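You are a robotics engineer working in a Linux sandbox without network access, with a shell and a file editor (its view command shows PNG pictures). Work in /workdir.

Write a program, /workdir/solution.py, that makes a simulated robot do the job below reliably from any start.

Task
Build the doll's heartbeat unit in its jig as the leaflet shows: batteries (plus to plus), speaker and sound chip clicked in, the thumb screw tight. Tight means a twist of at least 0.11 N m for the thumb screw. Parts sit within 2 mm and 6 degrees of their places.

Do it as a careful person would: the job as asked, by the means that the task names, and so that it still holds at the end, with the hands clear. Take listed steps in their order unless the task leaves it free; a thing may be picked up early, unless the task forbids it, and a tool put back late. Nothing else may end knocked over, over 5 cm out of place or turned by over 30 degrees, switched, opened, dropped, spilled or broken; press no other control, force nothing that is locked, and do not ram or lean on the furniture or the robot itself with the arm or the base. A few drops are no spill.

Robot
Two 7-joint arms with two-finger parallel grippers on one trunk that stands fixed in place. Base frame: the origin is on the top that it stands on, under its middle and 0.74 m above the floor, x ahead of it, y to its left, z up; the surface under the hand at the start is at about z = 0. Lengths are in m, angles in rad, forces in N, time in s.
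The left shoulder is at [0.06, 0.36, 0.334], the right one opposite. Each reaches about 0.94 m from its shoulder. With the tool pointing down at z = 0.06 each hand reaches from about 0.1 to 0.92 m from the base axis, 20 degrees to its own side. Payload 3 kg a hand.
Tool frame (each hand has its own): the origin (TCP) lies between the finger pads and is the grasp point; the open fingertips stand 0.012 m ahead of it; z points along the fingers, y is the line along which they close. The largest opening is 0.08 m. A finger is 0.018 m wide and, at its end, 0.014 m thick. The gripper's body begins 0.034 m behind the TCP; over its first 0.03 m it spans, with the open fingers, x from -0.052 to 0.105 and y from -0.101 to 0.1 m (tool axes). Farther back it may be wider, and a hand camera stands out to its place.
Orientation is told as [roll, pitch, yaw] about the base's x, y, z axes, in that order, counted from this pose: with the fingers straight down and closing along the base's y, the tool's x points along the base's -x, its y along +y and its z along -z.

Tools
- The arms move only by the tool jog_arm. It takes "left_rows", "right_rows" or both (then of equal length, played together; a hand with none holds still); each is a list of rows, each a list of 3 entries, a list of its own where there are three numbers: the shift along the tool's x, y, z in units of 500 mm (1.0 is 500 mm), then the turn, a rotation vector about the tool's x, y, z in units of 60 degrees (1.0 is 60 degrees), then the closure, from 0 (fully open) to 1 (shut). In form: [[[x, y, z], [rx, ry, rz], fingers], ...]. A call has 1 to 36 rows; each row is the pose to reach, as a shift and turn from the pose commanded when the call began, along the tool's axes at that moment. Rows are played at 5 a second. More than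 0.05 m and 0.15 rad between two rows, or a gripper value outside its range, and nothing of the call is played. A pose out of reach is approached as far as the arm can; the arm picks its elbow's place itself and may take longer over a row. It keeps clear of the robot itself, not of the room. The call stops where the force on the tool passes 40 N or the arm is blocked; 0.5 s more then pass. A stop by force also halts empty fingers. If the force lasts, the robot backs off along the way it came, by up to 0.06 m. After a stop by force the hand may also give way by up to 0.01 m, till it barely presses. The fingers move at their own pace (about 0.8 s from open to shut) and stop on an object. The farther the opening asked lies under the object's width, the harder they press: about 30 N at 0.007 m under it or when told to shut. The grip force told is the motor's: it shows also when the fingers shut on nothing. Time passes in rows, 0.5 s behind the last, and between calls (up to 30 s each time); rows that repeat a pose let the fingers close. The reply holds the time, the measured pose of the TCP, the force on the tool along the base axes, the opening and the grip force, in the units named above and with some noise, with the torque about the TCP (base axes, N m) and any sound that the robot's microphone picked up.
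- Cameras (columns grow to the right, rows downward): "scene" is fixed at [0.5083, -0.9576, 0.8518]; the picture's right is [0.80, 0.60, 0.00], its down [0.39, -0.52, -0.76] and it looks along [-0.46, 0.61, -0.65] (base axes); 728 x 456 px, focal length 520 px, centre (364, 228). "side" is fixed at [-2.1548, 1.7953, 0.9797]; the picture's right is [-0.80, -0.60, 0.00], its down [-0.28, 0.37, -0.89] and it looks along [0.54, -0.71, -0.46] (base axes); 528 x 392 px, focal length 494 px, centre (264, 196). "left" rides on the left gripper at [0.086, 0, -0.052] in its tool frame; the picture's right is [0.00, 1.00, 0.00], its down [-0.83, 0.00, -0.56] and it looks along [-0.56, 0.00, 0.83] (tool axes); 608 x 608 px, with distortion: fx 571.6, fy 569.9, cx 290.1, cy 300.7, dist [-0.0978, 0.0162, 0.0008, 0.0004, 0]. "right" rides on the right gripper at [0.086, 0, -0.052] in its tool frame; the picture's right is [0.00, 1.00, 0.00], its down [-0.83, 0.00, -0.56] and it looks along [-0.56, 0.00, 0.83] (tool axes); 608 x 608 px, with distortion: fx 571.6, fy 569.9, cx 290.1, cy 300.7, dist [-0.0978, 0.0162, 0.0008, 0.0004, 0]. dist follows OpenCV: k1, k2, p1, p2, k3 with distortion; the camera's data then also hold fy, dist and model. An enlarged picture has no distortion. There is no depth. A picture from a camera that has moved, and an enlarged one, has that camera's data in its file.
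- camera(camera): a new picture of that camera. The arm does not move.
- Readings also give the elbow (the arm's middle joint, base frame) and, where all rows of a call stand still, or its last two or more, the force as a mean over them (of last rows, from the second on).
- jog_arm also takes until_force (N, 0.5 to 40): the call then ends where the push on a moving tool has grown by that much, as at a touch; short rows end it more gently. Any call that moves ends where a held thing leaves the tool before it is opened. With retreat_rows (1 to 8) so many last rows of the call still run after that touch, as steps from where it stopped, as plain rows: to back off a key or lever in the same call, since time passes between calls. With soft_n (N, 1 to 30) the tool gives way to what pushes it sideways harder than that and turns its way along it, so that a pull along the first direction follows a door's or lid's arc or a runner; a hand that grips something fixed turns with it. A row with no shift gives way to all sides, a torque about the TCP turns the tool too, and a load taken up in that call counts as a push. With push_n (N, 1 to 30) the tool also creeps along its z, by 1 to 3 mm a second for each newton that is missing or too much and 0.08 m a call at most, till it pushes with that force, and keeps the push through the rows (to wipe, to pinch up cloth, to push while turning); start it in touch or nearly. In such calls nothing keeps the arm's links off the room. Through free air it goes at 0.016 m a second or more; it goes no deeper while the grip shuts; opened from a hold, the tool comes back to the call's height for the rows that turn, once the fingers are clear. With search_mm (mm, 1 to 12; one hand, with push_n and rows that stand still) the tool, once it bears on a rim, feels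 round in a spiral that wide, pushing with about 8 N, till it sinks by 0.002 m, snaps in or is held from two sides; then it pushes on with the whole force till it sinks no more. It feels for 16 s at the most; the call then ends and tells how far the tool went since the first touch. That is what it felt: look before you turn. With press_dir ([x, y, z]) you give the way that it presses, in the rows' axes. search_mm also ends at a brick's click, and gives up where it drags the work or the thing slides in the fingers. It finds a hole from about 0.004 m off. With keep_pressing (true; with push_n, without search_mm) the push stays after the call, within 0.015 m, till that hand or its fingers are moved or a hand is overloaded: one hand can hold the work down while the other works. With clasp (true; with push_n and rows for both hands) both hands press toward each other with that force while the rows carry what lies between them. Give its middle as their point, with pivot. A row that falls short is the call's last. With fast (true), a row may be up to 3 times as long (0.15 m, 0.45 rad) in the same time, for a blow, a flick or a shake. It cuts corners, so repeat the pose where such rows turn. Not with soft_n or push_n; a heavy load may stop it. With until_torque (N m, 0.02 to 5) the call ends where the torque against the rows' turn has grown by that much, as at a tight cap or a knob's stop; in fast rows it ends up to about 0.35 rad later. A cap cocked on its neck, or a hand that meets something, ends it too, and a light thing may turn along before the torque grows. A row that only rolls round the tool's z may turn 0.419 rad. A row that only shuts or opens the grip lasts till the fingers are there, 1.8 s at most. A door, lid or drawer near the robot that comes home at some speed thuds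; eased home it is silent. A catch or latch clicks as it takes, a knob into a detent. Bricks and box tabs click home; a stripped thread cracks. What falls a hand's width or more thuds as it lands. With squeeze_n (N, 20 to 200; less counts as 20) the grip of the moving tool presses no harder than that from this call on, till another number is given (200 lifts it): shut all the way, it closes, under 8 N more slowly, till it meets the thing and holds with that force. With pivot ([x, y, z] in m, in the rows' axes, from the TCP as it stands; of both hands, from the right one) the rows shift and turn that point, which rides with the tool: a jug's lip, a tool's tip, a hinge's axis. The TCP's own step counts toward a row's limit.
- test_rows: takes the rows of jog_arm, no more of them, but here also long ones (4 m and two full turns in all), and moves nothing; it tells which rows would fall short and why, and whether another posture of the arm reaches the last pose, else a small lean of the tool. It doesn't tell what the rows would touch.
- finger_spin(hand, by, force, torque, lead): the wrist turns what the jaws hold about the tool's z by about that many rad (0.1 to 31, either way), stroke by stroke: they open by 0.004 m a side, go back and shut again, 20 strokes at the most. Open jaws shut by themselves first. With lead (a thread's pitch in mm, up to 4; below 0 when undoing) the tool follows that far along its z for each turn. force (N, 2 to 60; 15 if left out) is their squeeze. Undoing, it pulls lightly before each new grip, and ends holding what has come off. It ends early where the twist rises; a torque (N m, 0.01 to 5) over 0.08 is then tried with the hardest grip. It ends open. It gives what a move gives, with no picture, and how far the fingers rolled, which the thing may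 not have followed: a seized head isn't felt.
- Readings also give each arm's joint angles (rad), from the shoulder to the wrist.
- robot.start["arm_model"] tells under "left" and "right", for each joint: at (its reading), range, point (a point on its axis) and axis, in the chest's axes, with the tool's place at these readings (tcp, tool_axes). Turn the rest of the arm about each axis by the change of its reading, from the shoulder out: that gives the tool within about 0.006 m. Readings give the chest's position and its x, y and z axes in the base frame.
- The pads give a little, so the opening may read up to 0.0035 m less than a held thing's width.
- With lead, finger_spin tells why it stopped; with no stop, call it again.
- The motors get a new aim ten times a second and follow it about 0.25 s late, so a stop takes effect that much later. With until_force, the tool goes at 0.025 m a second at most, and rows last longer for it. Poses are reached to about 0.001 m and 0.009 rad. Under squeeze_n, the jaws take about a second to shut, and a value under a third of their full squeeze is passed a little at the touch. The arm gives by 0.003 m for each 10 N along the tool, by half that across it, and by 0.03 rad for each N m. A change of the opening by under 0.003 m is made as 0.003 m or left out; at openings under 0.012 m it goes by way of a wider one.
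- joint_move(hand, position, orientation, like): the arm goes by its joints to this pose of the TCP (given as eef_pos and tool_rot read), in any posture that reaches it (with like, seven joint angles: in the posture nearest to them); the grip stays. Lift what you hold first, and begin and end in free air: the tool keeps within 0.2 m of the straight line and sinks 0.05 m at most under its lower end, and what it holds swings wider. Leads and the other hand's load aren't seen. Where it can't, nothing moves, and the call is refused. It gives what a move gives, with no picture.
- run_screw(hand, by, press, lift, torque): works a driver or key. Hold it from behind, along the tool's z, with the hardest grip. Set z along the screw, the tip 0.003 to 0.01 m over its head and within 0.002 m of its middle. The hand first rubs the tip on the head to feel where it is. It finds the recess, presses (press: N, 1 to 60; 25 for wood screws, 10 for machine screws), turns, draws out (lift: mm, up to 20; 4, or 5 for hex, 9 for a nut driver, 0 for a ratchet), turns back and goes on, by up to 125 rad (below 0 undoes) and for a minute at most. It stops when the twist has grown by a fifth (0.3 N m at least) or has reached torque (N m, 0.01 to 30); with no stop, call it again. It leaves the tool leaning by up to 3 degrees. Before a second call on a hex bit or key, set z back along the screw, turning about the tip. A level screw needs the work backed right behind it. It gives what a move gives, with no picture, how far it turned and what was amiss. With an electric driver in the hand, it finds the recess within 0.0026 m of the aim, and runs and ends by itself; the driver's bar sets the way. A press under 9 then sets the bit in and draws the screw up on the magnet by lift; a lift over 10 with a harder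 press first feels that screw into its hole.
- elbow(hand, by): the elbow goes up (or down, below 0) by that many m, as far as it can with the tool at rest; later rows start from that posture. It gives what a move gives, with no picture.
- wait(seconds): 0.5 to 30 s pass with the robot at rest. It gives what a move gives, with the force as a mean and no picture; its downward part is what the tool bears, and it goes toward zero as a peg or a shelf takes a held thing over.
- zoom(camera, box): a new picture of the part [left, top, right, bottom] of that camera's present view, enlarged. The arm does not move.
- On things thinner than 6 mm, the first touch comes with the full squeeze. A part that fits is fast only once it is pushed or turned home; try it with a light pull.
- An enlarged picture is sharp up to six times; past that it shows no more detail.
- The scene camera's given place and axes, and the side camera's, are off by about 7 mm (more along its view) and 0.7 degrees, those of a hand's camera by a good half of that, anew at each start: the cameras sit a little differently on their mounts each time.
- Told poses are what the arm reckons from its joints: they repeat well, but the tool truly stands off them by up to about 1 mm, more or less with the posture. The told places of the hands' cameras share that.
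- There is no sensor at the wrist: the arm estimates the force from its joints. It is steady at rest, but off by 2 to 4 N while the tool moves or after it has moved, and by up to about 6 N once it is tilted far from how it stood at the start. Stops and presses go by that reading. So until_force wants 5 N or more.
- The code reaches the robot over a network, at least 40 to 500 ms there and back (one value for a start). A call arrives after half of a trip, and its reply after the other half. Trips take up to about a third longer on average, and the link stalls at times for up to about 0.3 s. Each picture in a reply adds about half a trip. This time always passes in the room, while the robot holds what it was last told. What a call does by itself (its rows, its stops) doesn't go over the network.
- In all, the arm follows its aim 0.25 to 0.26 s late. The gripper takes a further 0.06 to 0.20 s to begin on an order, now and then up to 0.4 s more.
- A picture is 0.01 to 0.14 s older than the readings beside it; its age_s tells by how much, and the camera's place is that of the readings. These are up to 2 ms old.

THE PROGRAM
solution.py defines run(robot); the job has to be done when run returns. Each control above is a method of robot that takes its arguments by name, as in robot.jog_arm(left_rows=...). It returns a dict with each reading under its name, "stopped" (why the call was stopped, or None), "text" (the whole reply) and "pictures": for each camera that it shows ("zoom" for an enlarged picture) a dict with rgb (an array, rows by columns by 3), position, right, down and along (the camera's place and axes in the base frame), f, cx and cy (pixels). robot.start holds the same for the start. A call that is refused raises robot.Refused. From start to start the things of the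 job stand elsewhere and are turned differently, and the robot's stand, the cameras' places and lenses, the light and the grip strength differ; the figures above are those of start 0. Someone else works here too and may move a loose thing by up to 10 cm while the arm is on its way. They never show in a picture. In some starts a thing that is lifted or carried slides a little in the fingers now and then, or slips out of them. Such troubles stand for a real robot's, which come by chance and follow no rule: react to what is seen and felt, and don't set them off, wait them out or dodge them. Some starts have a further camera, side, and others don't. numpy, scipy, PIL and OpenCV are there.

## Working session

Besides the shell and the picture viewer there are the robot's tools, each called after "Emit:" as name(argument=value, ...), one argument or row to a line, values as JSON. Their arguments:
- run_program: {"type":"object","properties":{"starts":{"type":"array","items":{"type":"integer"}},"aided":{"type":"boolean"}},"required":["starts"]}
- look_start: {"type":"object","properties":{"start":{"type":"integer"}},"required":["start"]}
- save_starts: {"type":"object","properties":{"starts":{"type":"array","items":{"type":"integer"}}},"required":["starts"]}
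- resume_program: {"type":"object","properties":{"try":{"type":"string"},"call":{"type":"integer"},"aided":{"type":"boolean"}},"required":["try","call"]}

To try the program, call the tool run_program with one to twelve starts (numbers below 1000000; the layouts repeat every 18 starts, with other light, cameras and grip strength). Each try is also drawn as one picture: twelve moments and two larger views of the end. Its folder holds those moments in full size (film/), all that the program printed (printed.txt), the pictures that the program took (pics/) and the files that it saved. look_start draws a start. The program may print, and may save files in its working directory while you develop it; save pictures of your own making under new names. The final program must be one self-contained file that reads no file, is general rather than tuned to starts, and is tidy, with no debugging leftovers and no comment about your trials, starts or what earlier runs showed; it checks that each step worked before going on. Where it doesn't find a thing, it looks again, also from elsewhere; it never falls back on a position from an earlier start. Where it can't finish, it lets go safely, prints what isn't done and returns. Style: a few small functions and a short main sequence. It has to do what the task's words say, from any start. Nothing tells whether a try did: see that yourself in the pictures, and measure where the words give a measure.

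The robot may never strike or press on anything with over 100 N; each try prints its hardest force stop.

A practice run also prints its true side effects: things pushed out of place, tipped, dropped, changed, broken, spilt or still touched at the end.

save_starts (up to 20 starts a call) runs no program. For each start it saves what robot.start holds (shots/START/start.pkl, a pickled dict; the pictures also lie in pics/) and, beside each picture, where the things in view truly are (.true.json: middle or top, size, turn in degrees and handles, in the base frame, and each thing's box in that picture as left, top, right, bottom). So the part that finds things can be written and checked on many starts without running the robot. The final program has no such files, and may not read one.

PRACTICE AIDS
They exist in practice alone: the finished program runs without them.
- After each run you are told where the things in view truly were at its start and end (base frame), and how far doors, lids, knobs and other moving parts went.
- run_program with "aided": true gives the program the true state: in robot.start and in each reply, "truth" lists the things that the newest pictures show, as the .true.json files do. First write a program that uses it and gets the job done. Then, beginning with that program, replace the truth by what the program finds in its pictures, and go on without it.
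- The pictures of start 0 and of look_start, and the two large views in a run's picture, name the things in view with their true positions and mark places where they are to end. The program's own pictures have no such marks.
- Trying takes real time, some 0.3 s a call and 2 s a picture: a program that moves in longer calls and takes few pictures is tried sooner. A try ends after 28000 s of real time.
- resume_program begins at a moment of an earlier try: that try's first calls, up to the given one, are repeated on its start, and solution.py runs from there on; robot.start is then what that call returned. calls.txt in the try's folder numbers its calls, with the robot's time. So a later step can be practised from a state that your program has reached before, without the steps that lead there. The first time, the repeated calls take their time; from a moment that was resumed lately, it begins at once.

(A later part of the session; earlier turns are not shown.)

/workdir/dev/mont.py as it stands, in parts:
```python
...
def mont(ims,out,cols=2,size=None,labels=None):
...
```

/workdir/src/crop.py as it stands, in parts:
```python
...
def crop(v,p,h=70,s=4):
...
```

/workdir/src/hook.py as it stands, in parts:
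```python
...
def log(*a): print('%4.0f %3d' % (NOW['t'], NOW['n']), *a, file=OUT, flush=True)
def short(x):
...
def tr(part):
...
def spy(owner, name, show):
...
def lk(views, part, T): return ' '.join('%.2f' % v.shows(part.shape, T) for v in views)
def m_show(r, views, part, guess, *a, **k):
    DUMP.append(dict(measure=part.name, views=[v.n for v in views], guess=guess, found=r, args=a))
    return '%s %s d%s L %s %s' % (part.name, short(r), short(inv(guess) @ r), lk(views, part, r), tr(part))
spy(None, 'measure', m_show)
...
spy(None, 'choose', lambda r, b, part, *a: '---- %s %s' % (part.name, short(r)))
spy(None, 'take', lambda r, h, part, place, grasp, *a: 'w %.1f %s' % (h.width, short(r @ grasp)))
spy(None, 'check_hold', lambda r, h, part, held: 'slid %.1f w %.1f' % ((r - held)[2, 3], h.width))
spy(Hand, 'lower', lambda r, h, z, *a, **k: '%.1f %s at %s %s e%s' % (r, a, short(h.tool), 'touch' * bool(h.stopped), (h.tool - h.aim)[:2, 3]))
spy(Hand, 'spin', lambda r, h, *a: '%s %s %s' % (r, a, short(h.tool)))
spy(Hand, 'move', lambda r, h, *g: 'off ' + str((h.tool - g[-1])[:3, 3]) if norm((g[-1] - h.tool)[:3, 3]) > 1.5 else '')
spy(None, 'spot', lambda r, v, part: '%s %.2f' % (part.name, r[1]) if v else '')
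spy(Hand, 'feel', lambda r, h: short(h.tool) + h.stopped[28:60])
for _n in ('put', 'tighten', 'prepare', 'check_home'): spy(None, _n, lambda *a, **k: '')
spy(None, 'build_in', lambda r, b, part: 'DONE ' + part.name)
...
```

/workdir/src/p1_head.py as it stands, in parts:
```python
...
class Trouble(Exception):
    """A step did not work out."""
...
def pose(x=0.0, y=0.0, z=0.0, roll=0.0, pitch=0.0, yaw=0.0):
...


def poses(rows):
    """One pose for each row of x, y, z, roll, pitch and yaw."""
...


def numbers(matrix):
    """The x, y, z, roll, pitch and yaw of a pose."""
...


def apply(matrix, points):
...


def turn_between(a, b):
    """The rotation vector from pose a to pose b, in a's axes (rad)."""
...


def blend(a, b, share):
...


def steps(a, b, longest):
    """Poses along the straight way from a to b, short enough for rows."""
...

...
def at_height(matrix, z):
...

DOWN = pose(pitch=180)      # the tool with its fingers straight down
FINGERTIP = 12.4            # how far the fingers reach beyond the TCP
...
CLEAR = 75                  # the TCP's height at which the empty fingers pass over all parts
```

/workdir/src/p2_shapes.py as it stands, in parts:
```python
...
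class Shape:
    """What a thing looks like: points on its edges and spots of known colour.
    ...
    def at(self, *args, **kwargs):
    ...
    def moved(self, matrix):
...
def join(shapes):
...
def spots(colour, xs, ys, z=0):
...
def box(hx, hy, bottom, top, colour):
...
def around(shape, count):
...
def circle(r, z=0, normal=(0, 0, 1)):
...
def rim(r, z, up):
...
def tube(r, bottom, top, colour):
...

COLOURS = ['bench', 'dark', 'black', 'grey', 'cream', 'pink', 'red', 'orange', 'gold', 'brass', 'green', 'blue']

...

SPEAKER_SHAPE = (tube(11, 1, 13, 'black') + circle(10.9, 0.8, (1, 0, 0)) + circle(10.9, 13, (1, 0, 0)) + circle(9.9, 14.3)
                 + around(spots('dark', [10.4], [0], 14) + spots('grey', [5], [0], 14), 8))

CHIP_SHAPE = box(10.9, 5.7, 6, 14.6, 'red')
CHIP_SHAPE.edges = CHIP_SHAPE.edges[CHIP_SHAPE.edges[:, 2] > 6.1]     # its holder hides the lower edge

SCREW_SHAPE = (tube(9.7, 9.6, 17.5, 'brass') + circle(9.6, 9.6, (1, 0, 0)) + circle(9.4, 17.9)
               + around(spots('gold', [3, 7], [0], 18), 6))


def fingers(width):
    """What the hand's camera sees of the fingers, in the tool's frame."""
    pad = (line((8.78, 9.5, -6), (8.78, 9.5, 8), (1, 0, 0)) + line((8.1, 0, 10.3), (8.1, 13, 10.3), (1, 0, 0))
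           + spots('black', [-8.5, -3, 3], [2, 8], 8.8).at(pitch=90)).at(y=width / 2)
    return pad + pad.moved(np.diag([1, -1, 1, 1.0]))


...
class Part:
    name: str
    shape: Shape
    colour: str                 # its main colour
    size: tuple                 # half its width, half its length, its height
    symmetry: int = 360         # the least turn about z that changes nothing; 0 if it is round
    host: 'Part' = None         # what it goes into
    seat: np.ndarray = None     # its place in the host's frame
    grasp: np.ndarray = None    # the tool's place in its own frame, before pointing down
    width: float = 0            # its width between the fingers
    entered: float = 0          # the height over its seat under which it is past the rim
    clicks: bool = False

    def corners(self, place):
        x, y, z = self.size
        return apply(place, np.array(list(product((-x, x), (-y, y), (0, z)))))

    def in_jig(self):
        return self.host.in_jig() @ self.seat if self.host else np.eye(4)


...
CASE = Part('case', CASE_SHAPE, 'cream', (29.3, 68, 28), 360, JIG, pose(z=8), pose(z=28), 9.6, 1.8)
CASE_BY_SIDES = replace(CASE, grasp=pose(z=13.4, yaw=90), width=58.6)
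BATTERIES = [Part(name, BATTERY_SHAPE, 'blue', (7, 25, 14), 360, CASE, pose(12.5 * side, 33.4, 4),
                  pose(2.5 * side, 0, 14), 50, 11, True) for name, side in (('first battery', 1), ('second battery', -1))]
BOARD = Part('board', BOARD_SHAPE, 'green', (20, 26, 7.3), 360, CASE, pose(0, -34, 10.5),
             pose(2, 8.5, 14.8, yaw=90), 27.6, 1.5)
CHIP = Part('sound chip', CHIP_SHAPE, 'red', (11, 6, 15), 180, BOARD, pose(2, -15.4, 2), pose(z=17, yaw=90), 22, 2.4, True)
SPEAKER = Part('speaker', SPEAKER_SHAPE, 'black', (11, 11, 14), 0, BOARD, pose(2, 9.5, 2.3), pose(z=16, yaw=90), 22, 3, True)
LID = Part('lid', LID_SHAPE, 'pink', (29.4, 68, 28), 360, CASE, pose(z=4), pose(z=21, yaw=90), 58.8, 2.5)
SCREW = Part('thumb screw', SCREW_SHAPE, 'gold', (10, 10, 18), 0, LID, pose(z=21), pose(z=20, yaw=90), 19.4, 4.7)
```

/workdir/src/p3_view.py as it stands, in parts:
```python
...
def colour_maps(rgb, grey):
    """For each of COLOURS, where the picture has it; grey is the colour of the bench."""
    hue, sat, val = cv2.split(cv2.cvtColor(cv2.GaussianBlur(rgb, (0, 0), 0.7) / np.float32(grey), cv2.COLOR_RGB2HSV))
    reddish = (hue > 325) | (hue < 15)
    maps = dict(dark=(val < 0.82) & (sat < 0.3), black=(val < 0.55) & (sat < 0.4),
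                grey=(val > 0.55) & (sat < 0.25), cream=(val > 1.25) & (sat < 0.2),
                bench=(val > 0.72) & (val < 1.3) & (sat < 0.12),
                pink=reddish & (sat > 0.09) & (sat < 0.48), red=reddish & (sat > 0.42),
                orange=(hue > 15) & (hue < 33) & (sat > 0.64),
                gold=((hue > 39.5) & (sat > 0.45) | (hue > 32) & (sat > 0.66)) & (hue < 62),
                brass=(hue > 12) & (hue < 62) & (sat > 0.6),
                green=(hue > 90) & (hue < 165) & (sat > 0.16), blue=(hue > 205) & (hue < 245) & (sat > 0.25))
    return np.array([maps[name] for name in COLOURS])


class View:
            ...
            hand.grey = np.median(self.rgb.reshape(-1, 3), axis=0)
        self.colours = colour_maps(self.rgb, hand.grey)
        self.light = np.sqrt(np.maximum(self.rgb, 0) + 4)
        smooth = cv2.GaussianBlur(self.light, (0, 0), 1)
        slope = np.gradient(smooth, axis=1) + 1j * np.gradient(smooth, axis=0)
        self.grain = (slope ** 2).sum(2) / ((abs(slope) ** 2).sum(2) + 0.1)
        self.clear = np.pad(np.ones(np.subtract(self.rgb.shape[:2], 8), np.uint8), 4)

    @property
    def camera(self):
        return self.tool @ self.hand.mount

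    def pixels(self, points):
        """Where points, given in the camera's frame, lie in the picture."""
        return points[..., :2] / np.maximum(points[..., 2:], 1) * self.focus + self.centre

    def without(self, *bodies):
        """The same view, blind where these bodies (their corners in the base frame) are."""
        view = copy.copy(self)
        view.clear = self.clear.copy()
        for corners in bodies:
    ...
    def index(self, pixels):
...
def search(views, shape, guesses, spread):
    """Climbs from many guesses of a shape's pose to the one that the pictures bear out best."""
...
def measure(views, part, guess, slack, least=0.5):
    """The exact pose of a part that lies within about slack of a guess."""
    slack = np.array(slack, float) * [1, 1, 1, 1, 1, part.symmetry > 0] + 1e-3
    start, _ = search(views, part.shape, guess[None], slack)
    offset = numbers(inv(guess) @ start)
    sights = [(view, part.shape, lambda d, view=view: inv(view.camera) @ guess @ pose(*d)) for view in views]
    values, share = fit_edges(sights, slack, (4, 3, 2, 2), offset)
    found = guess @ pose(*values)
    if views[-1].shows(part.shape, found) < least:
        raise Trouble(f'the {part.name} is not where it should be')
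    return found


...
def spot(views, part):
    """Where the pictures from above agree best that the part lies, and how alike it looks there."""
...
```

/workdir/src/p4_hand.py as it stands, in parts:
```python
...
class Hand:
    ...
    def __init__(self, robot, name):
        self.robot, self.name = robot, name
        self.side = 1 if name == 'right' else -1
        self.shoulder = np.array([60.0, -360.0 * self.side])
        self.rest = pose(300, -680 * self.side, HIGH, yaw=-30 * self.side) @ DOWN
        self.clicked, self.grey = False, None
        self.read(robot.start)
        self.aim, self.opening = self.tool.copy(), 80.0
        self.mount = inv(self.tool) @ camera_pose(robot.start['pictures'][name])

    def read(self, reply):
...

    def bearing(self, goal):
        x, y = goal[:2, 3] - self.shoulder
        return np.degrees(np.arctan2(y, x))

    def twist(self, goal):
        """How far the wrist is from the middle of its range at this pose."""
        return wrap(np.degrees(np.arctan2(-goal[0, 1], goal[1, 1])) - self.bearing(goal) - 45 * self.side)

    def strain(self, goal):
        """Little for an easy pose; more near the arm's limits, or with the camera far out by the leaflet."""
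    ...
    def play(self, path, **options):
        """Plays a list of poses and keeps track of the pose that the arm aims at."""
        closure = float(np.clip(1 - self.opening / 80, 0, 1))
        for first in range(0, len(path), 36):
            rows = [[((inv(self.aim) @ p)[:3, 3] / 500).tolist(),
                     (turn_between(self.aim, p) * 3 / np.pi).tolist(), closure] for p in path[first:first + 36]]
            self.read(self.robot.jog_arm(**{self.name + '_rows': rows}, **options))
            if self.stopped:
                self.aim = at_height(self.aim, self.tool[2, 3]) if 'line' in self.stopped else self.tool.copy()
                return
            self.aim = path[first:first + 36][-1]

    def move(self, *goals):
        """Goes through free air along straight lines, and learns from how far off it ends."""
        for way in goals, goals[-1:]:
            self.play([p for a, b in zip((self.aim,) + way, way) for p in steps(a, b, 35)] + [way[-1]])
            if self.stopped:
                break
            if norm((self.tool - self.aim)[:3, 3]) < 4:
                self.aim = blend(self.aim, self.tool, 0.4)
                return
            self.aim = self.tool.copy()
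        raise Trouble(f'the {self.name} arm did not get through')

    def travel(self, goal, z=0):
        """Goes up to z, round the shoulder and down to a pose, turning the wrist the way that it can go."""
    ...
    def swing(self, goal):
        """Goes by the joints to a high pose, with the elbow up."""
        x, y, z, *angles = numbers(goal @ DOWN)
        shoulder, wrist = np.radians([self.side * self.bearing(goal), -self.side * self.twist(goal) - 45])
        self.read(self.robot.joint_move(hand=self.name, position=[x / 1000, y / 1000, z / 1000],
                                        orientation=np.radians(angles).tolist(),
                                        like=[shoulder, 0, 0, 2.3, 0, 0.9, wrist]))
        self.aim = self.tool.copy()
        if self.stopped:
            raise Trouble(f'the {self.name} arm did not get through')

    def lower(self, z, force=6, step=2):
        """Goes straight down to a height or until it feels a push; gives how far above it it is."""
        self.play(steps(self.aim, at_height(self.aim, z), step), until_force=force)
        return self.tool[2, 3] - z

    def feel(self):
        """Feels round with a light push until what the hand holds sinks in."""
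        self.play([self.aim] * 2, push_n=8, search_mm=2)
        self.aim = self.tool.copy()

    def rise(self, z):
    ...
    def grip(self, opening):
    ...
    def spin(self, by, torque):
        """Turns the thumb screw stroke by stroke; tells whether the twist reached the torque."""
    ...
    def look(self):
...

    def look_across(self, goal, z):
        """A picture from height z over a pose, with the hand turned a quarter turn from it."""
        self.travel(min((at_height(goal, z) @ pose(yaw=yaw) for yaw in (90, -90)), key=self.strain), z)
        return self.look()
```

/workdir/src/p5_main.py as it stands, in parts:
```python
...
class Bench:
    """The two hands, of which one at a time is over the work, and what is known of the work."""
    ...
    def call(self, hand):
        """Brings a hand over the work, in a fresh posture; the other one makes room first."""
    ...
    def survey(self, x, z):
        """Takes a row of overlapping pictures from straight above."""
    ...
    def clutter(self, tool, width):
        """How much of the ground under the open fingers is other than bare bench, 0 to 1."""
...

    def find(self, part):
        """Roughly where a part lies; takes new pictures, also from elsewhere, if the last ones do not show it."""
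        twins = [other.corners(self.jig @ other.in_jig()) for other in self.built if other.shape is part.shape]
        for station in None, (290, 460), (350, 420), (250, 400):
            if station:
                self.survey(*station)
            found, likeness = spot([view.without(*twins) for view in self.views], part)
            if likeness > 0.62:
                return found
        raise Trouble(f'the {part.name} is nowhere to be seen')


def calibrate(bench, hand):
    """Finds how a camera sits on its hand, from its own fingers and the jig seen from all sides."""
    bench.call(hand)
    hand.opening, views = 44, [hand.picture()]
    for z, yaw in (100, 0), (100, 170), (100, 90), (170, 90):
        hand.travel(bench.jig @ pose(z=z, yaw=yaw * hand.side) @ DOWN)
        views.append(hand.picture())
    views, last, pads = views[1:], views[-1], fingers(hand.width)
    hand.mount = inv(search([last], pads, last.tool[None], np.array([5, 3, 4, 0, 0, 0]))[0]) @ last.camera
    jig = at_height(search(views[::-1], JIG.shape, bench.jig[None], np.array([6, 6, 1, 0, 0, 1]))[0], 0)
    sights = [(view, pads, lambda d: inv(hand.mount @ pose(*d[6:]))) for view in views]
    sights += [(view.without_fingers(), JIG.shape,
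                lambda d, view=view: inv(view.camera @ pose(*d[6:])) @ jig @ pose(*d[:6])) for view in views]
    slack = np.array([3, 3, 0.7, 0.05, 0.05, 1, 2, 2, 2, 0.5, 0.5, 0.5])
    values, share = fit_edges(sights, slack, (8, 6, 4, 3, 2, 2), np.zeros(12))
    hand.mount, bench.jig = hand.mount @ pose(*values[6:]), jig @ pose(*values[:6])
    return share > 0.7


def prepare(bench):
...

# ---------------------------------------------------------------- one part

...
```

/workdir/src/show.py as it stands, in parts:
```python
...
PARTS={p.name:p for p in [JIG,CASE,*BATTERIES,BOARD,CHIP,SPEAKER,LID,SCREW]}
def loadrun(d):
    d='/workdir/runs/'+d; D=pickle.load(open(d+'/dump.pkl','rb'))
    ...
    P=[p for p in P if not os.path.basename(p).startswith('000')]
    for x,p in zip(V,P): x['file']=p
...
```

```bash
cd /workdir/src; mkdir -p old; cp p[1-5]_*.py old/; python - <<'E'
s=open('p2_shapes.py').read()
a=s.index("SPEAKER_SHAPE ="); b=s.index("def fingers(")
s=s[:a]+'''SPEAKER_SHAPE = (tube(11, 1, 13, 'black') + circle(10.9, 0.8, (1, 0, 0)) + circle(10.9, 13, (1, 0, 0))
                 + circle(9.9, 14.3) + around(spots('bright', [3, 7], [0], 14), 8)
                 + (circle(9.9) + around(spots('dim', [3, 7], [0]), 8)).at(roll=180))

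CHIP_BODY = box(10.9, 5.7, 5.2, 14.6, 'red')
CHIP_SHAPE = Shape(CHIP_BODY.edges[CHIP_BODY.edges[:, 2] > 6], CHIP_BODY.spots)     # a holder hides the rest
WHOLE_CHIP = CHIP_BODY + box(8.9, 2.9, 0, 5, 'gold')

SCREW_SHAPE = (tube(9.7, 9.6, 17.5, 'brass') + circle(9.6, 9.6, (1, 0, 0)) + circle(9.4, 17.9)
               + around(spots('gold', [3, 7], [0], 18), 6))
WHOLE_SCREW = (SCREW_SHAPE + circle(9.6, 9.6, (0, 0, -1)) + circle(9.6, 17.7, (1, 0, 0)) + rim(4.8, 6.2, -1)
               + tube(4.8, 6.2, 9.6, 'brass') + tube(1.9, 0, 6.2, 'brass') + circle(1.5, 0, (0, 0, -1)))


'''+s[b:]
s=s.replace("COLOURS = ['bench', 'dark', 'black', 'grey', 'cream',","COLOURS = ['bench', 'dark', 'black', 'dim', 'bright', 'cream',")
s=s.replace("""    clicks: bool = False

""","""    clicks: bool = False
    rolls: bool = False         # whether it is round about its y
    lie: np.ndarray = None      # if it has toppled: where the upright part's frame is in this one
    passes: tuple = ()          # and how the hands hold it in turn to bring it upright

""")
s=s.replace("50, 11, True) for name, side in (('first battery', 1), ('second battery', -1))]","50, 11, clicks=True, rolls=True)\n             for name, side in (('first battery', 1), ('second battery', -1))]")
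s=s.rstrip('\n')+'''


def toppled(part, shape, lie, grasp, width, *passes):
    """A part as it may lie after a fall. It is picked up by one end, which leaves the other to the next hand."""
    on_head = lie[2, 2] < -0.9
    return replace(part, shape=shape.moved(lie), lie=lie, grasp=grasp, width=width, passes=passes,
                   size=(11, 11, apply(lie, shape.edges[:, :3])[:, 2].max()),
                   symmetry=part.symmetry if on_head else 360, rolls=not on_head and part.symmetry == 0)


CHIP_BY_TOP = replace(CHIP, grasp=pose(z=18.4, yaw=90))
SPEAKER_BY_TOP = replace(SPEAKER, grasp=pose(z=19.2, yaw=90))
SCREW_BY_TOP = replace(SCREW, grasp=pose(z=23, yaw=90))
SCREW_BY_COLLAR = replace(SCREW, shape=WHOLE_SCREW, grasp=pose(z=-3.4, roll=180, yaw=90), width=9.6)
TOPPLED = {
    CHIP: [toppled(CHIP, WHOLE_CHIP, pose(0, -8, 6, roll=-90), pose(0, -13, 13.8, yaw=90), 18, CHIP_BY_TOP),
           toppled(CHIP, WHOLE_CHIP, pose(0, 0, 15, roll=180), pose(0, 0, 23.2, yaw=90), 18, CHIP_BY_TOP)],
    SPEAKER: [toppled(SPEAKER, SPEAKER_SHAPE, pose(0, -7, 11, roll=-90), pose(0, -10.7, 14.3, yaw=90), 22, SPEAKER_BY_TOP),
              toppled(SPEAKER, SPEAKER_SHAPE, pose(0, 0, 14, roll=180), pose(0, 0, 21.2, yaw=90), 22, SPEAKER_BY_TOP)],
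    SCREW: [toppled(SCREW, WHOLE_SCREW, pose(0, -12, 10, roll=-90), pose(0, -12.2, 13.8, yaw=90), 9.6, SCREW_BY_TOP),
            toppled(SCREW, WHOLE_SCREW, pose(0, 0, 18, roll=180), pose(0, 0, 21.5, yaw=90), 9.6, SCREW_BY_TOP),
            toppled(SCREW, WHOLE_SCREW, pose(0, -9, 1.3, roll=-50), pose(0, 7.5, 19.5, yaw=-90), 19.4,
                    SCREW_BY_COLLAR, SCREW_BY_TOP)]}
'''
open('p2_shapes.py','w').write(s)

s=open('p3_view.py').read()
s=s.replace("grey=(val > 0.55) & (sat < 0.25), cream","dim=val < 0.72, bright=val > 0.72, cream")
s=s.replace("[1, 1, 1, 1, 1, part.symmetry > 0] + 1e-3","[1, 1, 1, 1, not part.rolls, part.symmetry > 0] + 1e-3")
s=s.rstrip('\n')+'''


def tell_lie(views, ways, place):
    """Which of the ways to lie fits close pictures of a rough place best, and the pose in that way."""
    results = []
    for way in ways:
        rows = product((-4, 0, 4), (-4, 0, 4), range(-12, 13, 4), [0], [0], range(0, way.symmetry or 1, 12))
        guesses = poses(np.array(list(rows)) + np.r_[place[:3, 3], 0, 0, 0])
        spread = np.array([3, 3, 3, 2, 2 * (not way.rolls), 8 * (way.symmetry > 0)])
        found, likeness = search(views, way.shape, guesses, spread)
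        results.append((likeness + 0.12 * np.log(len(way.shape.edges)), way, found))    # more detail proves more
    return max(results, key=lambda result: result[0])[1:]
'''
open('p3_view.py','w').write(s)

s=open('p4_hand.py').read()
s=s.replace("""        self.clicked, self.grey = False, None
""","""        self.clicked, self.grey, self.origin = False, None, None
""")
s=s.replace("""            if self.stopped:
                self.aim = at_height(self.aim, self.tool[2, 3]) if 'line' in self.stopped else self.tool.copy()
                return
""","""            if 'line' in self.stopped:
                way = (path[-1] - self.aim)[:3, 3]
                self.aim = blend(self.aim, path[-1], (self.tool - self.aim)[:3, 3] @ way / (way @ way + 1e-9))
                return
            if self.stopped:
                self.aim = self.tool.copy()
                return
""")
s=s.replace("""        for way in goals, goals[-1:]:
            self.play([p for a, b in zip((self.aim,) + way, way) for p in steps(a, b, 35)] + [way[-1]])
""","""        pace = 15 if self.holding else 35
        for way in goals, goals[-1:]:
            self.play([p for a, b in zip((self.aim,) + way, way) for p in steps(a, b, pace)] + [way[-1]])
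""")
s=s.replace("""    def bearing(self, goal):""","""    @property
    def holding(self):
        return self.opening == 0 and self.width > 2

    def bearing(self, goal):""")
s=s.replace("""        self.read(self.robot.joint_move(hand=self.name, position=[x / 1000, y / 1000, z / 1000],
                                        orientation=np.radians(angles).tolist(),
                                        like=[shoulder, 0, 0, 2.3, 0, 0.9, wrist]))
""","""        like = [shoulder, 0, 0, 2.3, 0, 0.9, wrist] if goal[2, 2] < -0.75 else [0.6, 0, 0, 2.6, 1.8, 0.9, -2.5]
        self.read(self.robot.joint_move(hand=self.name, position=[x / 1000, y / 1000, z / 1000],
                                        orientation=np.radians(angles).tolist(), like=like))
""")
a=s.index("    def lower("); b=s.index("    def feel(")
s=s[:a]+'''    def probe(self, goal, force=6, step=2):
        """Goes straight to a pose or until it feels a push."""
        self.play(steps(self.aim, goal, step), until_force=force)

    def lower(self, z, force=6, step=2):
        self.probe(at_height(self.aim, z), force, step)

'''+s[b:]
a=s.index("    def look_across(")
s=s[:a]+'''    def look_across(self, goal, z):
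        """A picture from height z over a pose, with the hand turned a quarter turn from it."""
        self.travel(min((at_height(goal, z) @ pose(yaw=yaw) for yaw in (90, -90)), key=self.strain), z)
        return self.look()

    def look_round(self, goal):
        """Two pictures from different sides, the last as the hand will come to a pose."""
        self.opening = 80
        first = self.look_across(goal, 100)
        self.travel(at_height(goal, CLEAR))
        return [first, self.look()]

    def let_go(self):
        self.grip(self.width + 10)
        self.rise(CLEAR)
'''
open('p4_hand.py','w').write(s)

s=open('p5_main.py').read()
a=s.index("    def find(self"); b=s.index("def calibrate(")
s=s[:a]+'''    def find(self, *ways):
        """Roughly where a part lies; takes new pictures, also from elsewhere, if the last ones do not show it."""
        twins = [other.corners(self.jig @ other.in_jig()) for other in self.built if other.shape is ways[0].shape]
        for station in None, (290, 460), (350, 420), (250, 400):
            if station:
                self.survey(*station)
            views = [view.without(*twins) for view in self.views]
            found, likeness = max((spot(views, way) for way in ways), key=lambda pair: pair[1])
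            if likeness > 0.62:
                return found
        raise Trouble(f'the {ways[0].name} is nowhere to be seen')


'''+s[b:]
a=s.index("# ---------------------------------------------------------------- one part")
s=s[:a]+'''# ---------------------------------------------------------------- picking up

def choose(bench, part, place):
    """Calls the hand that best reaches both a part and its seat; gives the way to hold the part."""
    seat = bench.jig @ part.in_jig()
    ways = [(hand, place @ pose(yaw=turn), part.grasp @ pose(yaw=flip) @ DOWN) for hand in bench.hands
            for turn in range(0, 360, part.symmetry or 15) for flip in ((0,) if part.passes else (0, 180))]

    def cost(way):
        hand, turned, grasp = way
        onward = 0 if part.passes else hand.strain(seat @ grasp) + 3 * norm(turn_between(turned, seat))
        return (hand.strain(turned @ grasp) + 200 * bench.clutter(turned @ grasp, part.width)
                + 10 * (hand is not bench.hand) + onward)

    hand, place, grasp = min(ways, key=cost)
    if hand is not bench.hand or hand.aim[2, 3] > 250:
        bench.call(hand)
    return place, grasp


def locate(bench, part, disturbed):
    """Where a part is and, if it may have fallen, in which way it lies."""
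    if not (disturbed and part in TOPPLED):
        return part, bench.find(part)
    ways = part, *TOPPLED[part]
    place, grasp = choose(bench, part, bench.find(*ways))
    return tell_lie(bench.hand.look_round(place @ grasp), ways, place)


def close_on(hand, part, place, grasp):
    """Goes the last of the way to a part, grips it and gives its pose in the hand."""
    hand.move(place @ grasp @ pose(z=-20))
    hand.probe(hand.aim @ pose(z=(inv(hand.aim) @ place @ grasp)[2, 3]), step=3)
    if (inv(hand.tool) @ place @ grasp)[2, 3] > 3:
        raise Trouble(f'the fingers do not get round the {part.name}')
    hand.grip(0)
    if abs(hand.width + 1.3 - part.width) > 2:
        hand.grip(part.width + 12)
        raise Trouble(f'the fingers missed the {part.name}')
    shift = numbers(inv(hand.tool) @ place @ grasp)
    hand.clicked = False
    return pose(shift[0], 0, shift[2]) @ inv(grasp)


def take(hand, part, place, grasp, disturbed):
    """Measures a part from two sides while closing in on it from above, and grips it."""
    hand.opening, place, tilt = part.width + 12, level(place), 3 if disturbed else 0.3
    views = [hand.look_across(place @ grasp, (place @ grasp)[2, 3] + 85)]
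    place = measure(views, part, place, [5, 5, 5, 0.3, 0.3, 5])
    hand.travel(pose(z=24) @ place @ grasp, (place @ grasp)[2, 3] + 70)
    place = level(measure(views + [hand.look()], part, place, [1.5, 1.5, 1.5, tilt, tilt, 1.5]))
    hand.origin = place @ grasp
    return close_on(hand, part, place, grasp)


def pass_on(bench, part, held):
    """Hands a part to the other hand in mid-air; both lean inward, with their cameras apart."""
    giver, taker = bench.hand, bench.left if bench.hand is bench.right else bench.right
    lean = np.degrees(np.arccos(np.clip((held @ part.grasp @ DOWN)[2, 2], -1, 1))) / 2
    offer, receive = (pose(390, 0, 230, roll=lean * hand.side) @ pose(yaw=90 * hand.side) @ DOWN for hand in (giver, taker))
    giver.rise(160)
    giver.swing(offer)
    place = giver.tool @ held
    grasp = min((part.grasp @ pose(yaw=flip) @ DOWN for flip in (0, 180)),
                key=lambda grasp: norm(turn_between(place @ grasp, receive)))
    taker.opening, views = part.width + 12, []
    taker.swing(place @ grasp @ pose(z=-150))
    try:
        for offset in pose(0, 45, -70), pose(z=-24):
            taker.move(place @ grasp @ offset)
            views.append(taker.look())
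        place = measure(views, part, place, [1.5, 1.5, 1.5, 1, 1, 1], 0.3)
        held = close_on(taker, part, place, grasp)
        giver.grip(giver.width + 14)
        taker.origin = pose(*giver.origin[:3, 3], yaw=90 * taker.side) @ DOWN
        giver, taker = taker, giver
    finally:
        bench.hand = taker      # the empty hand
        taker.move(taker.aim @ pose(z=-100))
        bench.call(giver)
    return held


def put_back(hand):
    """Sets down what a hand still holds where it came from, and lets go."""
    if hand.holding:
        hand.travel(pose(z=50) @ hand.origin)
        hand.lower(hand.origin[2, 3] - 5)
    hand.let_go()


# ---------------------------------------------------------------- building in

def measure_seat(bench, part, grasp):
    """Where a part has to go, from what can be seen of its host."""
    covers = [other.corners(bench.jig @ other.in_jig()) for other in bench.built
              if other.in_jig()[2, 3] > part.host.in_jig()[2, 3]]
    views = [view.without(*covers) for view in bench.hand.look_round(bench.jig @ part.in_jig() @ grasp)]
    return measure(views, part.host, bench.jig @ part.host.in_jig(), [1, 1, 0.5, 0.1, 0.1, 1]) @ part.seat


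def check_hold(hand, part, held):
    """The part's pose in the hand, after what it may have slid."""
    view = hand.look()
    seen = measure([view], part, view.tool @ held @ pose(z=-2), [0.1, 0.1, 3, 0.3, 0.3, 0.3], 0.4)
    return pose(z=(inv(view.tool) @ seen - held)[2, 3]) @ held


def put(hand, part, held, seat):
    """Carries a part over and lowers it into its seat, feeling for the way in if it stays on the rim."""
    held = min((held @ pose(yaw=turn) for turn in range(0, 360, part.symmetry or 180)),
               key=lambda turned: round(hand.strain(seat @ inv(turned)) / 10))
    for dx, dy in (0, 0), (0, 0), (0.7, 0), (-0.7, 0), (0, 0.7), (0, -0.7):
        over = at_height(pose(dx, dy) @ seat, 50) @ inv(held)
        hand.travel(over, over[2, 3])
        held = check_hold(hand, part, held)
        hand.move(pose(z=-4) @ over)
        home = (seat @ inv(held))[2, 3]
        hand.lower(home - 1.5, step=1.5)
        if not hand.holding:
            raise Trouble(f'the {part.name} slipped out')
        if part is CASE:        # its post gives too little hold to feel with
            return
        if part.entered < hand.tool[2, 3] - home < 8:
            hand.feel()
        if hand.tool[2, 3] - home < part.entered:
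            return
    raise Trouble(f'the {part.name} does not go into its seat')


def press(hand, part, seat):
    """Pushes a part home with the shut fingertips, a little harder each time, until it clicks."""
    top = seat[2, 3] + part.size[2] + FINGERTIP
    hand.grip(0)
    hand.move(pose(*seat[:2, 3], top + 15, yaw=heading(hand.aim)) @ DOWN)
    for force in 12, 20, 28, 34:
        hand.lower(top - 20, force, 1)
        if hand.clicked:
            return hand.rise(CLEAR)
    raise Trouble(f'the {part.name} does not click in')


def tighten(hand):
    if not any(hand.spin(15, 0.15) for _ in range(4)):
        raise Trouble('the thumb screw does not get tight')
    hand.spin(3, 0.18)


def check_home(hand, part, seat, grasp):
    off = numbers(inv(seat) @ measure(hand.look_round(seat @ grasp), part, seat, [1.5, 1.5, 2, 2, 2, 2], 0.4))
    if norm(off[:2]) > 2.5 or off[2] > 1.4 or norm(off[3:]) > 4:
        raise Trouble(f'the {part.name} is not home')


def build_in(bench, part):
    seat = bench.jig @ part.in_jig()
    for attempt in range(10):
        try:
            way, place = locate(bench, part, attempt > 0)
            bench.views = [view.without(way.corners(place)) for view in bench.views]
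            distance = norm((place - seat)[:2, 3])
            way = CASE_BY_SIDES if part is CASE and distance < 80 else way
            place, grasp = choose(bench, way, place)
            if distance > 80 and not way.passes or not attempt:
                seat = measure_seat(bench, part, grasp)
            held = take(bench.hand, way, place, grasp, attempt > 0)
            if way.passes:
                held, grasp = held @ way.lie, part.grasp @ DOWN
                for way in way.passes:
                    held = pass_on(bench, way, held)
            if way is not SCREW or distance > 3:        # a screw that is in its hole stays there
                put(bench.hand, way, held, seat)
            if part is SCREW:
                tighten(bench.hand)
            bench.hand.let_go()
            if part.clicks:
                press(bench.hand, part, seat)
            else:
                check_home(bench.hand, part, seat, grasp)
            bench.built.append(part)
            return
        except Trouble:
            put_back(bench.hand)
            bench.views = []
    raise Trouble(f'the {part.name} would not go in')


def run(robot):
    bench = Bench(robot)
    parts = [CASE, *BATTERIES, BOARD, CHIP, SPEAKER, LID, SCREW]
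    try:
        prepare(bench)
        for part in parts:
            build_in(bench, part)
    except (Trouble, robot.Refused) as trouble:
        print(f'Stopped, as {trouble}. Not built in:', ', '.join(p.name for p in parts if p not in bench.built))
    bench.hand.rise(200)
'''
open('p5_main.py','w').write(s)

s=open('p1_head.py').read()
s=s.replace('''DOWN = pose(pitch=180) ''','''def heading(matrix):
    """The yaw of a part, or of a tool however it leans."""
    return np.degrees(np.arctan2(-matrix[0, 1], matrix[1, 1]))


def level(place):
    """The pose made level, unless it clearly leans."""
    return pose(*place[:3, 3], yaw=heading(place)) if place[2, 2] > np.cos(np.radians(3.5)) else place


DOWN = pose(pitch=180) ''')
open('p1_head.py','w').write(s)
s=open('p4_hand.py').read()
s=s.replace("np.degrees(np.arctan2(-goal[0, 1], goal[1, 1]))","heading(goal)")
open('p4_hand.py','w').write(s)

s=open('hook.py').read()
s=s.replace("""spy(Hand, 'lower', lambda r, h, z, *a, **k: '%.1f %s at %s %s e%s' % (r, a, short(h.tool), 'touch' * bool(h.stopped), (h.tool - h.aim)[:2, 3]))""",
"""spy(Hand, 'probe', lambda r, h, g, *a, **k: '%.1f %s at %s %s e%s' % ((inv(h.tool) @ g)[2, 3], a, short(h.tool), 'touch' * bool(h.stopped), (h.tool - h.aim)[:2, 3]))""")
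s=s.replace("spy(None, 'take', lambda","spy(None, 'close_on', lambda")
s=s.replace("for _n in ('put', 'tighten', 'prepare', 'check_home')","""def wname(w): return w.name + ('' if w.lie is None else '@%.0f' % abs(numbers(w.lie)[3]))
spy(None, 'tell_lie', lambda r, v, ways, p: (DUMP.append(dict(measure=wname(r[0]), views=[x.n for x in v], guess=p, found=r[1], lie=1)), '%s %s L %s %s' % (wname(r[0]), short(r[1]), lk(v, *r), tr(r[0])))[1])
spy(None, 'pass_on', lambda r, b, p, h: '%s %s' % (b.hand.name, short(r @ p.grasp @ DOWN)))
for _n in ('put', 'tighten', 'prepare', 'check_home', 'press', 'put_back')""")
s=s.replace("DUMP.append(dict(measure=part.name,","DUMP.append(dict(measure=wname(part),")
s=s.replace("'%s %.2f' % (part.name, r[1]) if v else ''","'%s %.2f %s' % (wname(part), r[1], '' if r[0] is None else r[0][:3, 3]) if v else ''")
s=s.replace("'%s %s d%s L %s %s' % (part.name,","'%s %s d%s L %s %s' % (wname(part),")
open('hook.py','w').write(s)
s=open('show.py').read()
s=s.replace("def loadrun","PARTS.update({w.name+'@%.0f'%abs(numbers(w.lie)[3]):w for ws in TOPPLED.values() for w in ws})\ndef loadrun",1)
open('show.py','w').write(s)
E
cat > t10.py <<'E'
from show import *
# tell_lie on logged close views
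def test(run,ns,part,p):
    V,M=loadrun(run); vs=[view(V[min(V,key=lambda k:abs(k-n))]) for n in ns]; out=[]; t=time.time()
    for w in (part,*TOPPLED[part]):
        w,f=tell_lie(vs,[w],pose(*p)); l=search(vs,w.shape,f[None],np.array([.01]*6))[1]
        out.append('%s:%.2f+%.2f'%('0' if w.lie is None else '%.0f'%abs(numbers(w.lie)[3]),l,.12*np.log(len(w.shape.edges)/len(part.shape.edges))))
    w,f=tell_lie(vs,(part,*TOPPLED[part]),pose(*p))
    print(run,part.name,*out,numbers(f).round(1),'%.0fs'%(time.time()-t)); return [crop(v,w.shape,f) for v in vs]
ims=test('024_start13',(58,60),CHIP,(197,-116,3))+test('024_start13',(83,85),SCREW,(143,-93,-3))+test('025_start13',(63,65),CHIP,(168,-150,3))
ims+=test('022_start3',(229,231),SPEAKER,(222,-231,3))+test('022_start3',(199,201),SPEAKER,(222,-193,3))+test('025_start13',(90,92),SCREW,(197,-142,3))
test('024_start13',(42,44),CHIP,(202,-5,10));test('024_start13',(64,66),SCREW,(202,-35,4))
mont(ims,'/tmp/a.png',4)
E
OMP_NUM_THREADS=1 python t10.py
```

```text
024_start13 sound chip 0:0.83+0.00 90:0.72+0.12 180:0.49+0.12 [ 196.  -119.    -0.3    2.2    0.5  175.5] 3s
024_start13 thumb screw 0:0.76+0.00 90:0.59+0.12 180:0.69+0.12 50:0.65+0.12 [145.2 -95.8   0.7  -0.2   1.8   0. ] 5s
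025_start13 sound chip 0:0.24+0.00 90:0.38+0.12 180:0.39+0.12 [ 162.8 -150.5    7.9   -0.1    4.4   74.9] 3s
022_start3 speaker 0:0.62+0.00 90:0.65+0.00 180:0.89+0.00 [ 219.3 -232.6   -0.4   -0.3   -0.6    0. ] 3s
022_start3 speaker 0:0.88+0.00 90:0.48+0.00 180:0.72+0.00 [ 221.6 -193.9    0.2    1.     0.5    0. ] 3s
025_start13 thumb screw 0:0.02+0.00 90:0.02+0.12 180:0.01+0.12 50:0.03+0.12 [ 192.2 -133.    -9.5   -5.2   -0.1  -80.7] 4s
024_start13 sound chip 0:0.93+0.00 90:0.48+0.12 180:0.51+0.12 [200.6  -3.6  12.1  -0.2  -0.1   1. ] 3s
024_start13 thumb screw 0:0.79+0.00 90:0.51+0.12 180:0.48+0.12 50:0.56+0.12 [199.7 -36.6   6.4   2.8   4.6   0.1] 5s
```

View /tmp/a.png

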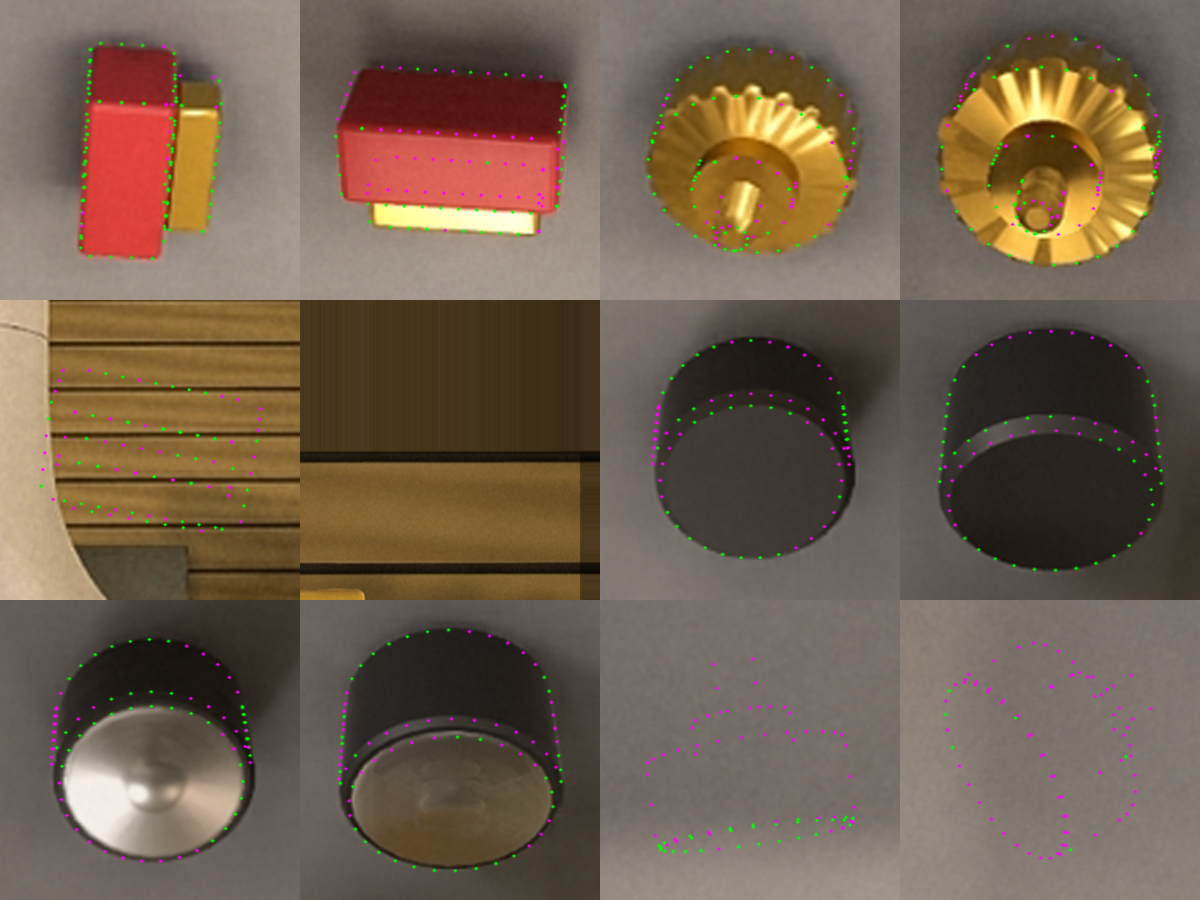

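```bash
cd /workdir/src; python - <<'E'
s=open('p2_shapes.py').read()
s=s.replace("""WHOLE_CHIP = CHIP_BODY + box(8.9, 2.9, 0, 5, 'gold')
""","""WHOLE_CHIP = CHIP_BODY + overhung(box(8.9, 2.9, 0, 5, 'gold'), 4.9)
""")
s=s.replace('''COLOURS = [''','''def overhung(shape, z):
    """What shows of a shape under something wider that begins at height z."""
    edges, spots = shape.edges[shape.edges[:, 2] < z], shape.spots[shape.spots[:, 2] < z]
    for rows, normals in (edges, edges[:, 6:9]), (spots, spots[:, 3:6]):
        normals[:, 2] -= 3 / (z - rows[:, 2])
        normals /= norm(normals, axis=1, keepdims=True)
    return Shape(edges, spots)


COLOURS = [''')
open('p2_shapes.py','w').write(s)
s=open('p3_view.py').read()
s=s.replace("""        results.append((likeness + 0.12 * np.log(len(way.shape.edges)), way, found))    # more detail proves more
""","""        detail, sunk = np.log(len(way.shape.edges)), max(-1 - found[2, 3], 0)
        results.append((likeness + 0.12 * detail - 0.05 * sunk, way, found))
""")
open('p3_view.py','w').write(s)
s=open('t10.py').read()
s=s.replace("+test('025_start13',(63,65),CHIP,(168,-150,3))","").replace("+test('025_start13',(90,92),SCREW,(197,-142,3))","")
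open('t10.py','w').write(s)
E
OMP_NUM_THREADS=1 python t10.py
cat > drop.py <<'E'

# ---- dev: lets go of parts on purpose to practise the rescue
import random
RNG = random.Random()
DROPS = {'sound chip': 1, 'speaker': 1, 'thumb screw': 1}
_put = put
def put(hand, part, held, seat):
    if DROPS.get(part.name, 0) > 0:
        DROPS[part.name] -= 1
        d = (seat - hand.aim)[:2, 3]; d = d / norm(d) * RNG.uniform(0, 35)
        hand.move(pose(*d, RNG.uniform(25, 40)) @ hand.aim @ pose(pitch=RNG.uniform(-8, 8), roll=RNG.uniform(-3, 3)))
        hand.grip(hand.width + 8); log('DROPPED', part.name)
        hand.move(pose(*hand.aim[:3, 3], yaw=heading(hand.aim)) @ DOWN)
        raise Trouble('dropped')
    return _put(hand, part, held, seat)
E
./build hook.py drop.py
```

```text
024_start13 sound chip 0:0.83+0.00 90:0.91+0.10 180:0.39+0.10 [ 195.6 -119.6    0.7    3.2   -0.   172.3] 3s
024_start13 thumb screw 0:0.76+0.00 90:0.59+0.12 180:0.69+0.12 50:0.65+0.12 [145.2 -95.8   0.7  -0.2   1.8   0. ] 5s
022_start3 speaker 0:0.62+0.00 90:0.65+0.00 180:0.89+0.00 [ 219.3 -232.6   -0.4   -0.3   -0.6    0. ] 3s
022_start3 speaker 0:0.88+0.00 90:0.48+0.00 180:0.72+0.00 [ 221.6 -193.9    0.2    1.     0.5    0. ] 3s
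024_start13 sound chip 0:0.93+0.00 90:0.65+0.10 180:0.39+0.10 [200.6  -3.6  12.1  -0.2  -0.1   1. ] 3s
024_start13 thumb screw 0:0.79+0.00 90:0.51+0.12 180:0.48+0.12 50:0.56+0.12 [199.7 -36.6   6.4   2.8   4.6   0.1] 5s
1007 ../solution.py
```

Emit:
run_program(
  starts=[13,14,10],
  aided=true,
)

```text
start 13: the program ran to its end; ended at 442 s after 188 calls; force stops 0; side effects: none; picture: runs/026_start13/film.png
truly, at the start (base frame, m): heartbeat case middle [0.387, 0.136, 0.014], turned -59.0 degrees; circuit board middle [0.344, -0.222, 0.018], turned -88.0 degrees; heartbeat lid middle [0.222, 0.161, 0.014], turned -124.0 degrees; battery middle [0.318, -0.305, 0.013], turned -90.0 degrees; battery middle [0.362, -0.305, 0.013], turned -90.0 degrees; speaker middle [0.22, -0.199, 0.007], turned -74.0 degrees; sound chip middle [0.2, -0.004, 0.019], turned -90.0 degrees; thumb screw middle [0.2, -0.037, 0.015], turned -90.0 degrees; leaflet middle [0.569, -0.18, 0.133], turned -94.0 degrees; hollow doll leg middle [0.309, 0.312, 0.016], turned -90.0 degrees; hollow doll head middle [0.31, 0.395, 0.031], turned -90.0 degrees
truly, at the end (base frame, m): heartbeat case middle [0.291, -0.06, 0.022], turned -90.0 degrees; circuit board middle [0.291, -0.094, 0.022], turned -90.0 degrees; heartbeat lid middle [0.222, 0.161, 0.014], turned -124.0 degrees; battery middle [0.303, -0.027, 0.019], turned -90.0 degrees; battery middle [0.278, -0.027, 0.019], turned -90.0 degrees; speaker middle [0.22, -0.199, 0.007], turned -74.0 degrees; sound chip middle [0.227, -0.011, 0.011], turned -35.0 degrees; thumb screw middle [0.2, -0.037, 0.015], turned -90.0 degrees; yellow weight middle [0.228, 0.54, 0.016], turned -90.0 degrees; leaflet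 middle [0.569, 0.66, 0.133], turned -90.0 degrees; yellow plug middle [0.172, 0.526, 0.01], turned -90.0 degrees; hollow doll head middle [0.31, 0.395, 0.031], turned -90.0 degrees
Stopped, as it found no way there; nothing moved. Not built in: sound chip, speaker, lid, thumb screw

start 14: the program ran to its end; ended at 931 s after 413 calls; force stops 0; side effects: none; picture: runs/026_start14/film.png
truly, at the start (base frame, m): heartbeat case middle [0.338, 0.171, 0.014], turned -84.0 degrees; circuit board middle [0.34, -0.22, 0.018], turned -90.0 degrees; heartbeat lid middle [0.146, 0.136, 0.014], turned -109.0 degrees; battery middle [0.318, -0.305, 0.013], turned -90.0 degrees; battery middle [0.362, -0.305, 0.013], turned -90.0 degrees; speaker middle [0.19, -0.145, 0.007], turned -52.0 degrees; sound chip middle [0.2, -0.004, 0.019], turned -90.0 degrees; thumb screw middle [0.2, -0.037, 0.015], turned -90.0 degrees; leaflet middle [0.546, 0.04, 0.133], turned -81.0 degrees; hollow doll leg middle [0.309, 0.312, 0.016], turned -90.0 degrees; hollow doll head middle [0.31, 0.395, 0.031], turned -90.0 degrees
truly, at the end (base frame, m): heartbeat case middle [0.29, -0.06, 0.022], turned -90.0 degrees; circuit board middle [0.29, -0.095, 0.022], turned -90.0 degrees; heartbeat lid middle [0.146, 0.136, 0.014], turned -109.0 degrees; battery middle [0.303, -0.027, 0.019], turned -90.0 degrees; battery middle [0.278, -0.027, 0.019], turned -90.0 degrees; speaker middle [0.19, -0.145, 0.007], turned -52.0 degrees; sound chip middle [0.23, -0.009, 0.006], turned 145.0 degrees; thumb screw middle [0.198, -0.04, 0.017], turned -101.0 degrees; leaflet middle [0.546, 0.04, 0.133], turned -81.0 degrees; hollow doll leg middle [0.309, 0.312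, 0.016], turned -90.0 degrees; leaflet middle [0.569, 0.66, 0.133], turned -90.0 degrees; hollow doll head middle [0.31, 0.395, 0.031], turned -90.0 degrees
Stopped, as the sound chip would not go in. Not built in: sound chip, speaker, lid, thumb screw

start 10: the program ran to its end; ended at 1513 s after 545 calls; force stops 0; side effects: none; picture: runs/026_start10/film.png
truly, at the start (base frame, m): heartbeat case middle [0.343, 0.144, 0.014], turned -116.0 degrees; circuit board middle [0.34, -0.22, 0.018], turned -90.0 degrees; heartbeat lid middle [0.16, 0.133, 0.014], turned -95.0 degrees; battery middle [0.318, -0.305, 0.013], turned -90.0 degrees; battery middle [0.362, -0.305, 0.013], turned -90.0 degrees; speaker middle [0.189, -0.144, 0.007], turned -63.0 degrees; sound chip middle [0.2, -0.004, 0.019], turned -90.0 degrees; thumb screw middle [0.2, -0.037, 0.015], turned -90.0 degrees; leaflet middle [0.554, 0.079, 0.133], turned -92.0 degrees; hollow doll leg middle [0.309, 0.312, 0.016], turned -90.0 degrees; hollow doll head middle [0.31, 0.395, 0.031], turned -90.0 degrees
truly, at the end (base frame, m): heartbeat case middle [0.29, -0.06, 0.022], turned -90.0 degrees; circuit board middle [0.291, -0.094, 0.022], turned -90.0 degrees; heartbeat lid middle [0.29, -0.06, 0.026], turned -90.0 degrees; speaker middle [0.293, -0.085, 0.028], turned 123.0 degrees; thumb screw middle [0.222, -0.074, 0.007], turned 102.0 degrees; leaflet middle [0.554, 0.079, 0.133], turned -92.0 degrees; leaflet middle [0.569, 0.66, 0.133], turned -90.0 degrees; hollow doll leg middle [0.309, 0.312, 0.016], turned -90.0 degrees; hollow doll head middle [0.31, 0.395, 0.031], turned -90.0 degrees
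Stopped, as the thumb screw would not go in. Not built in: thumb screw
```

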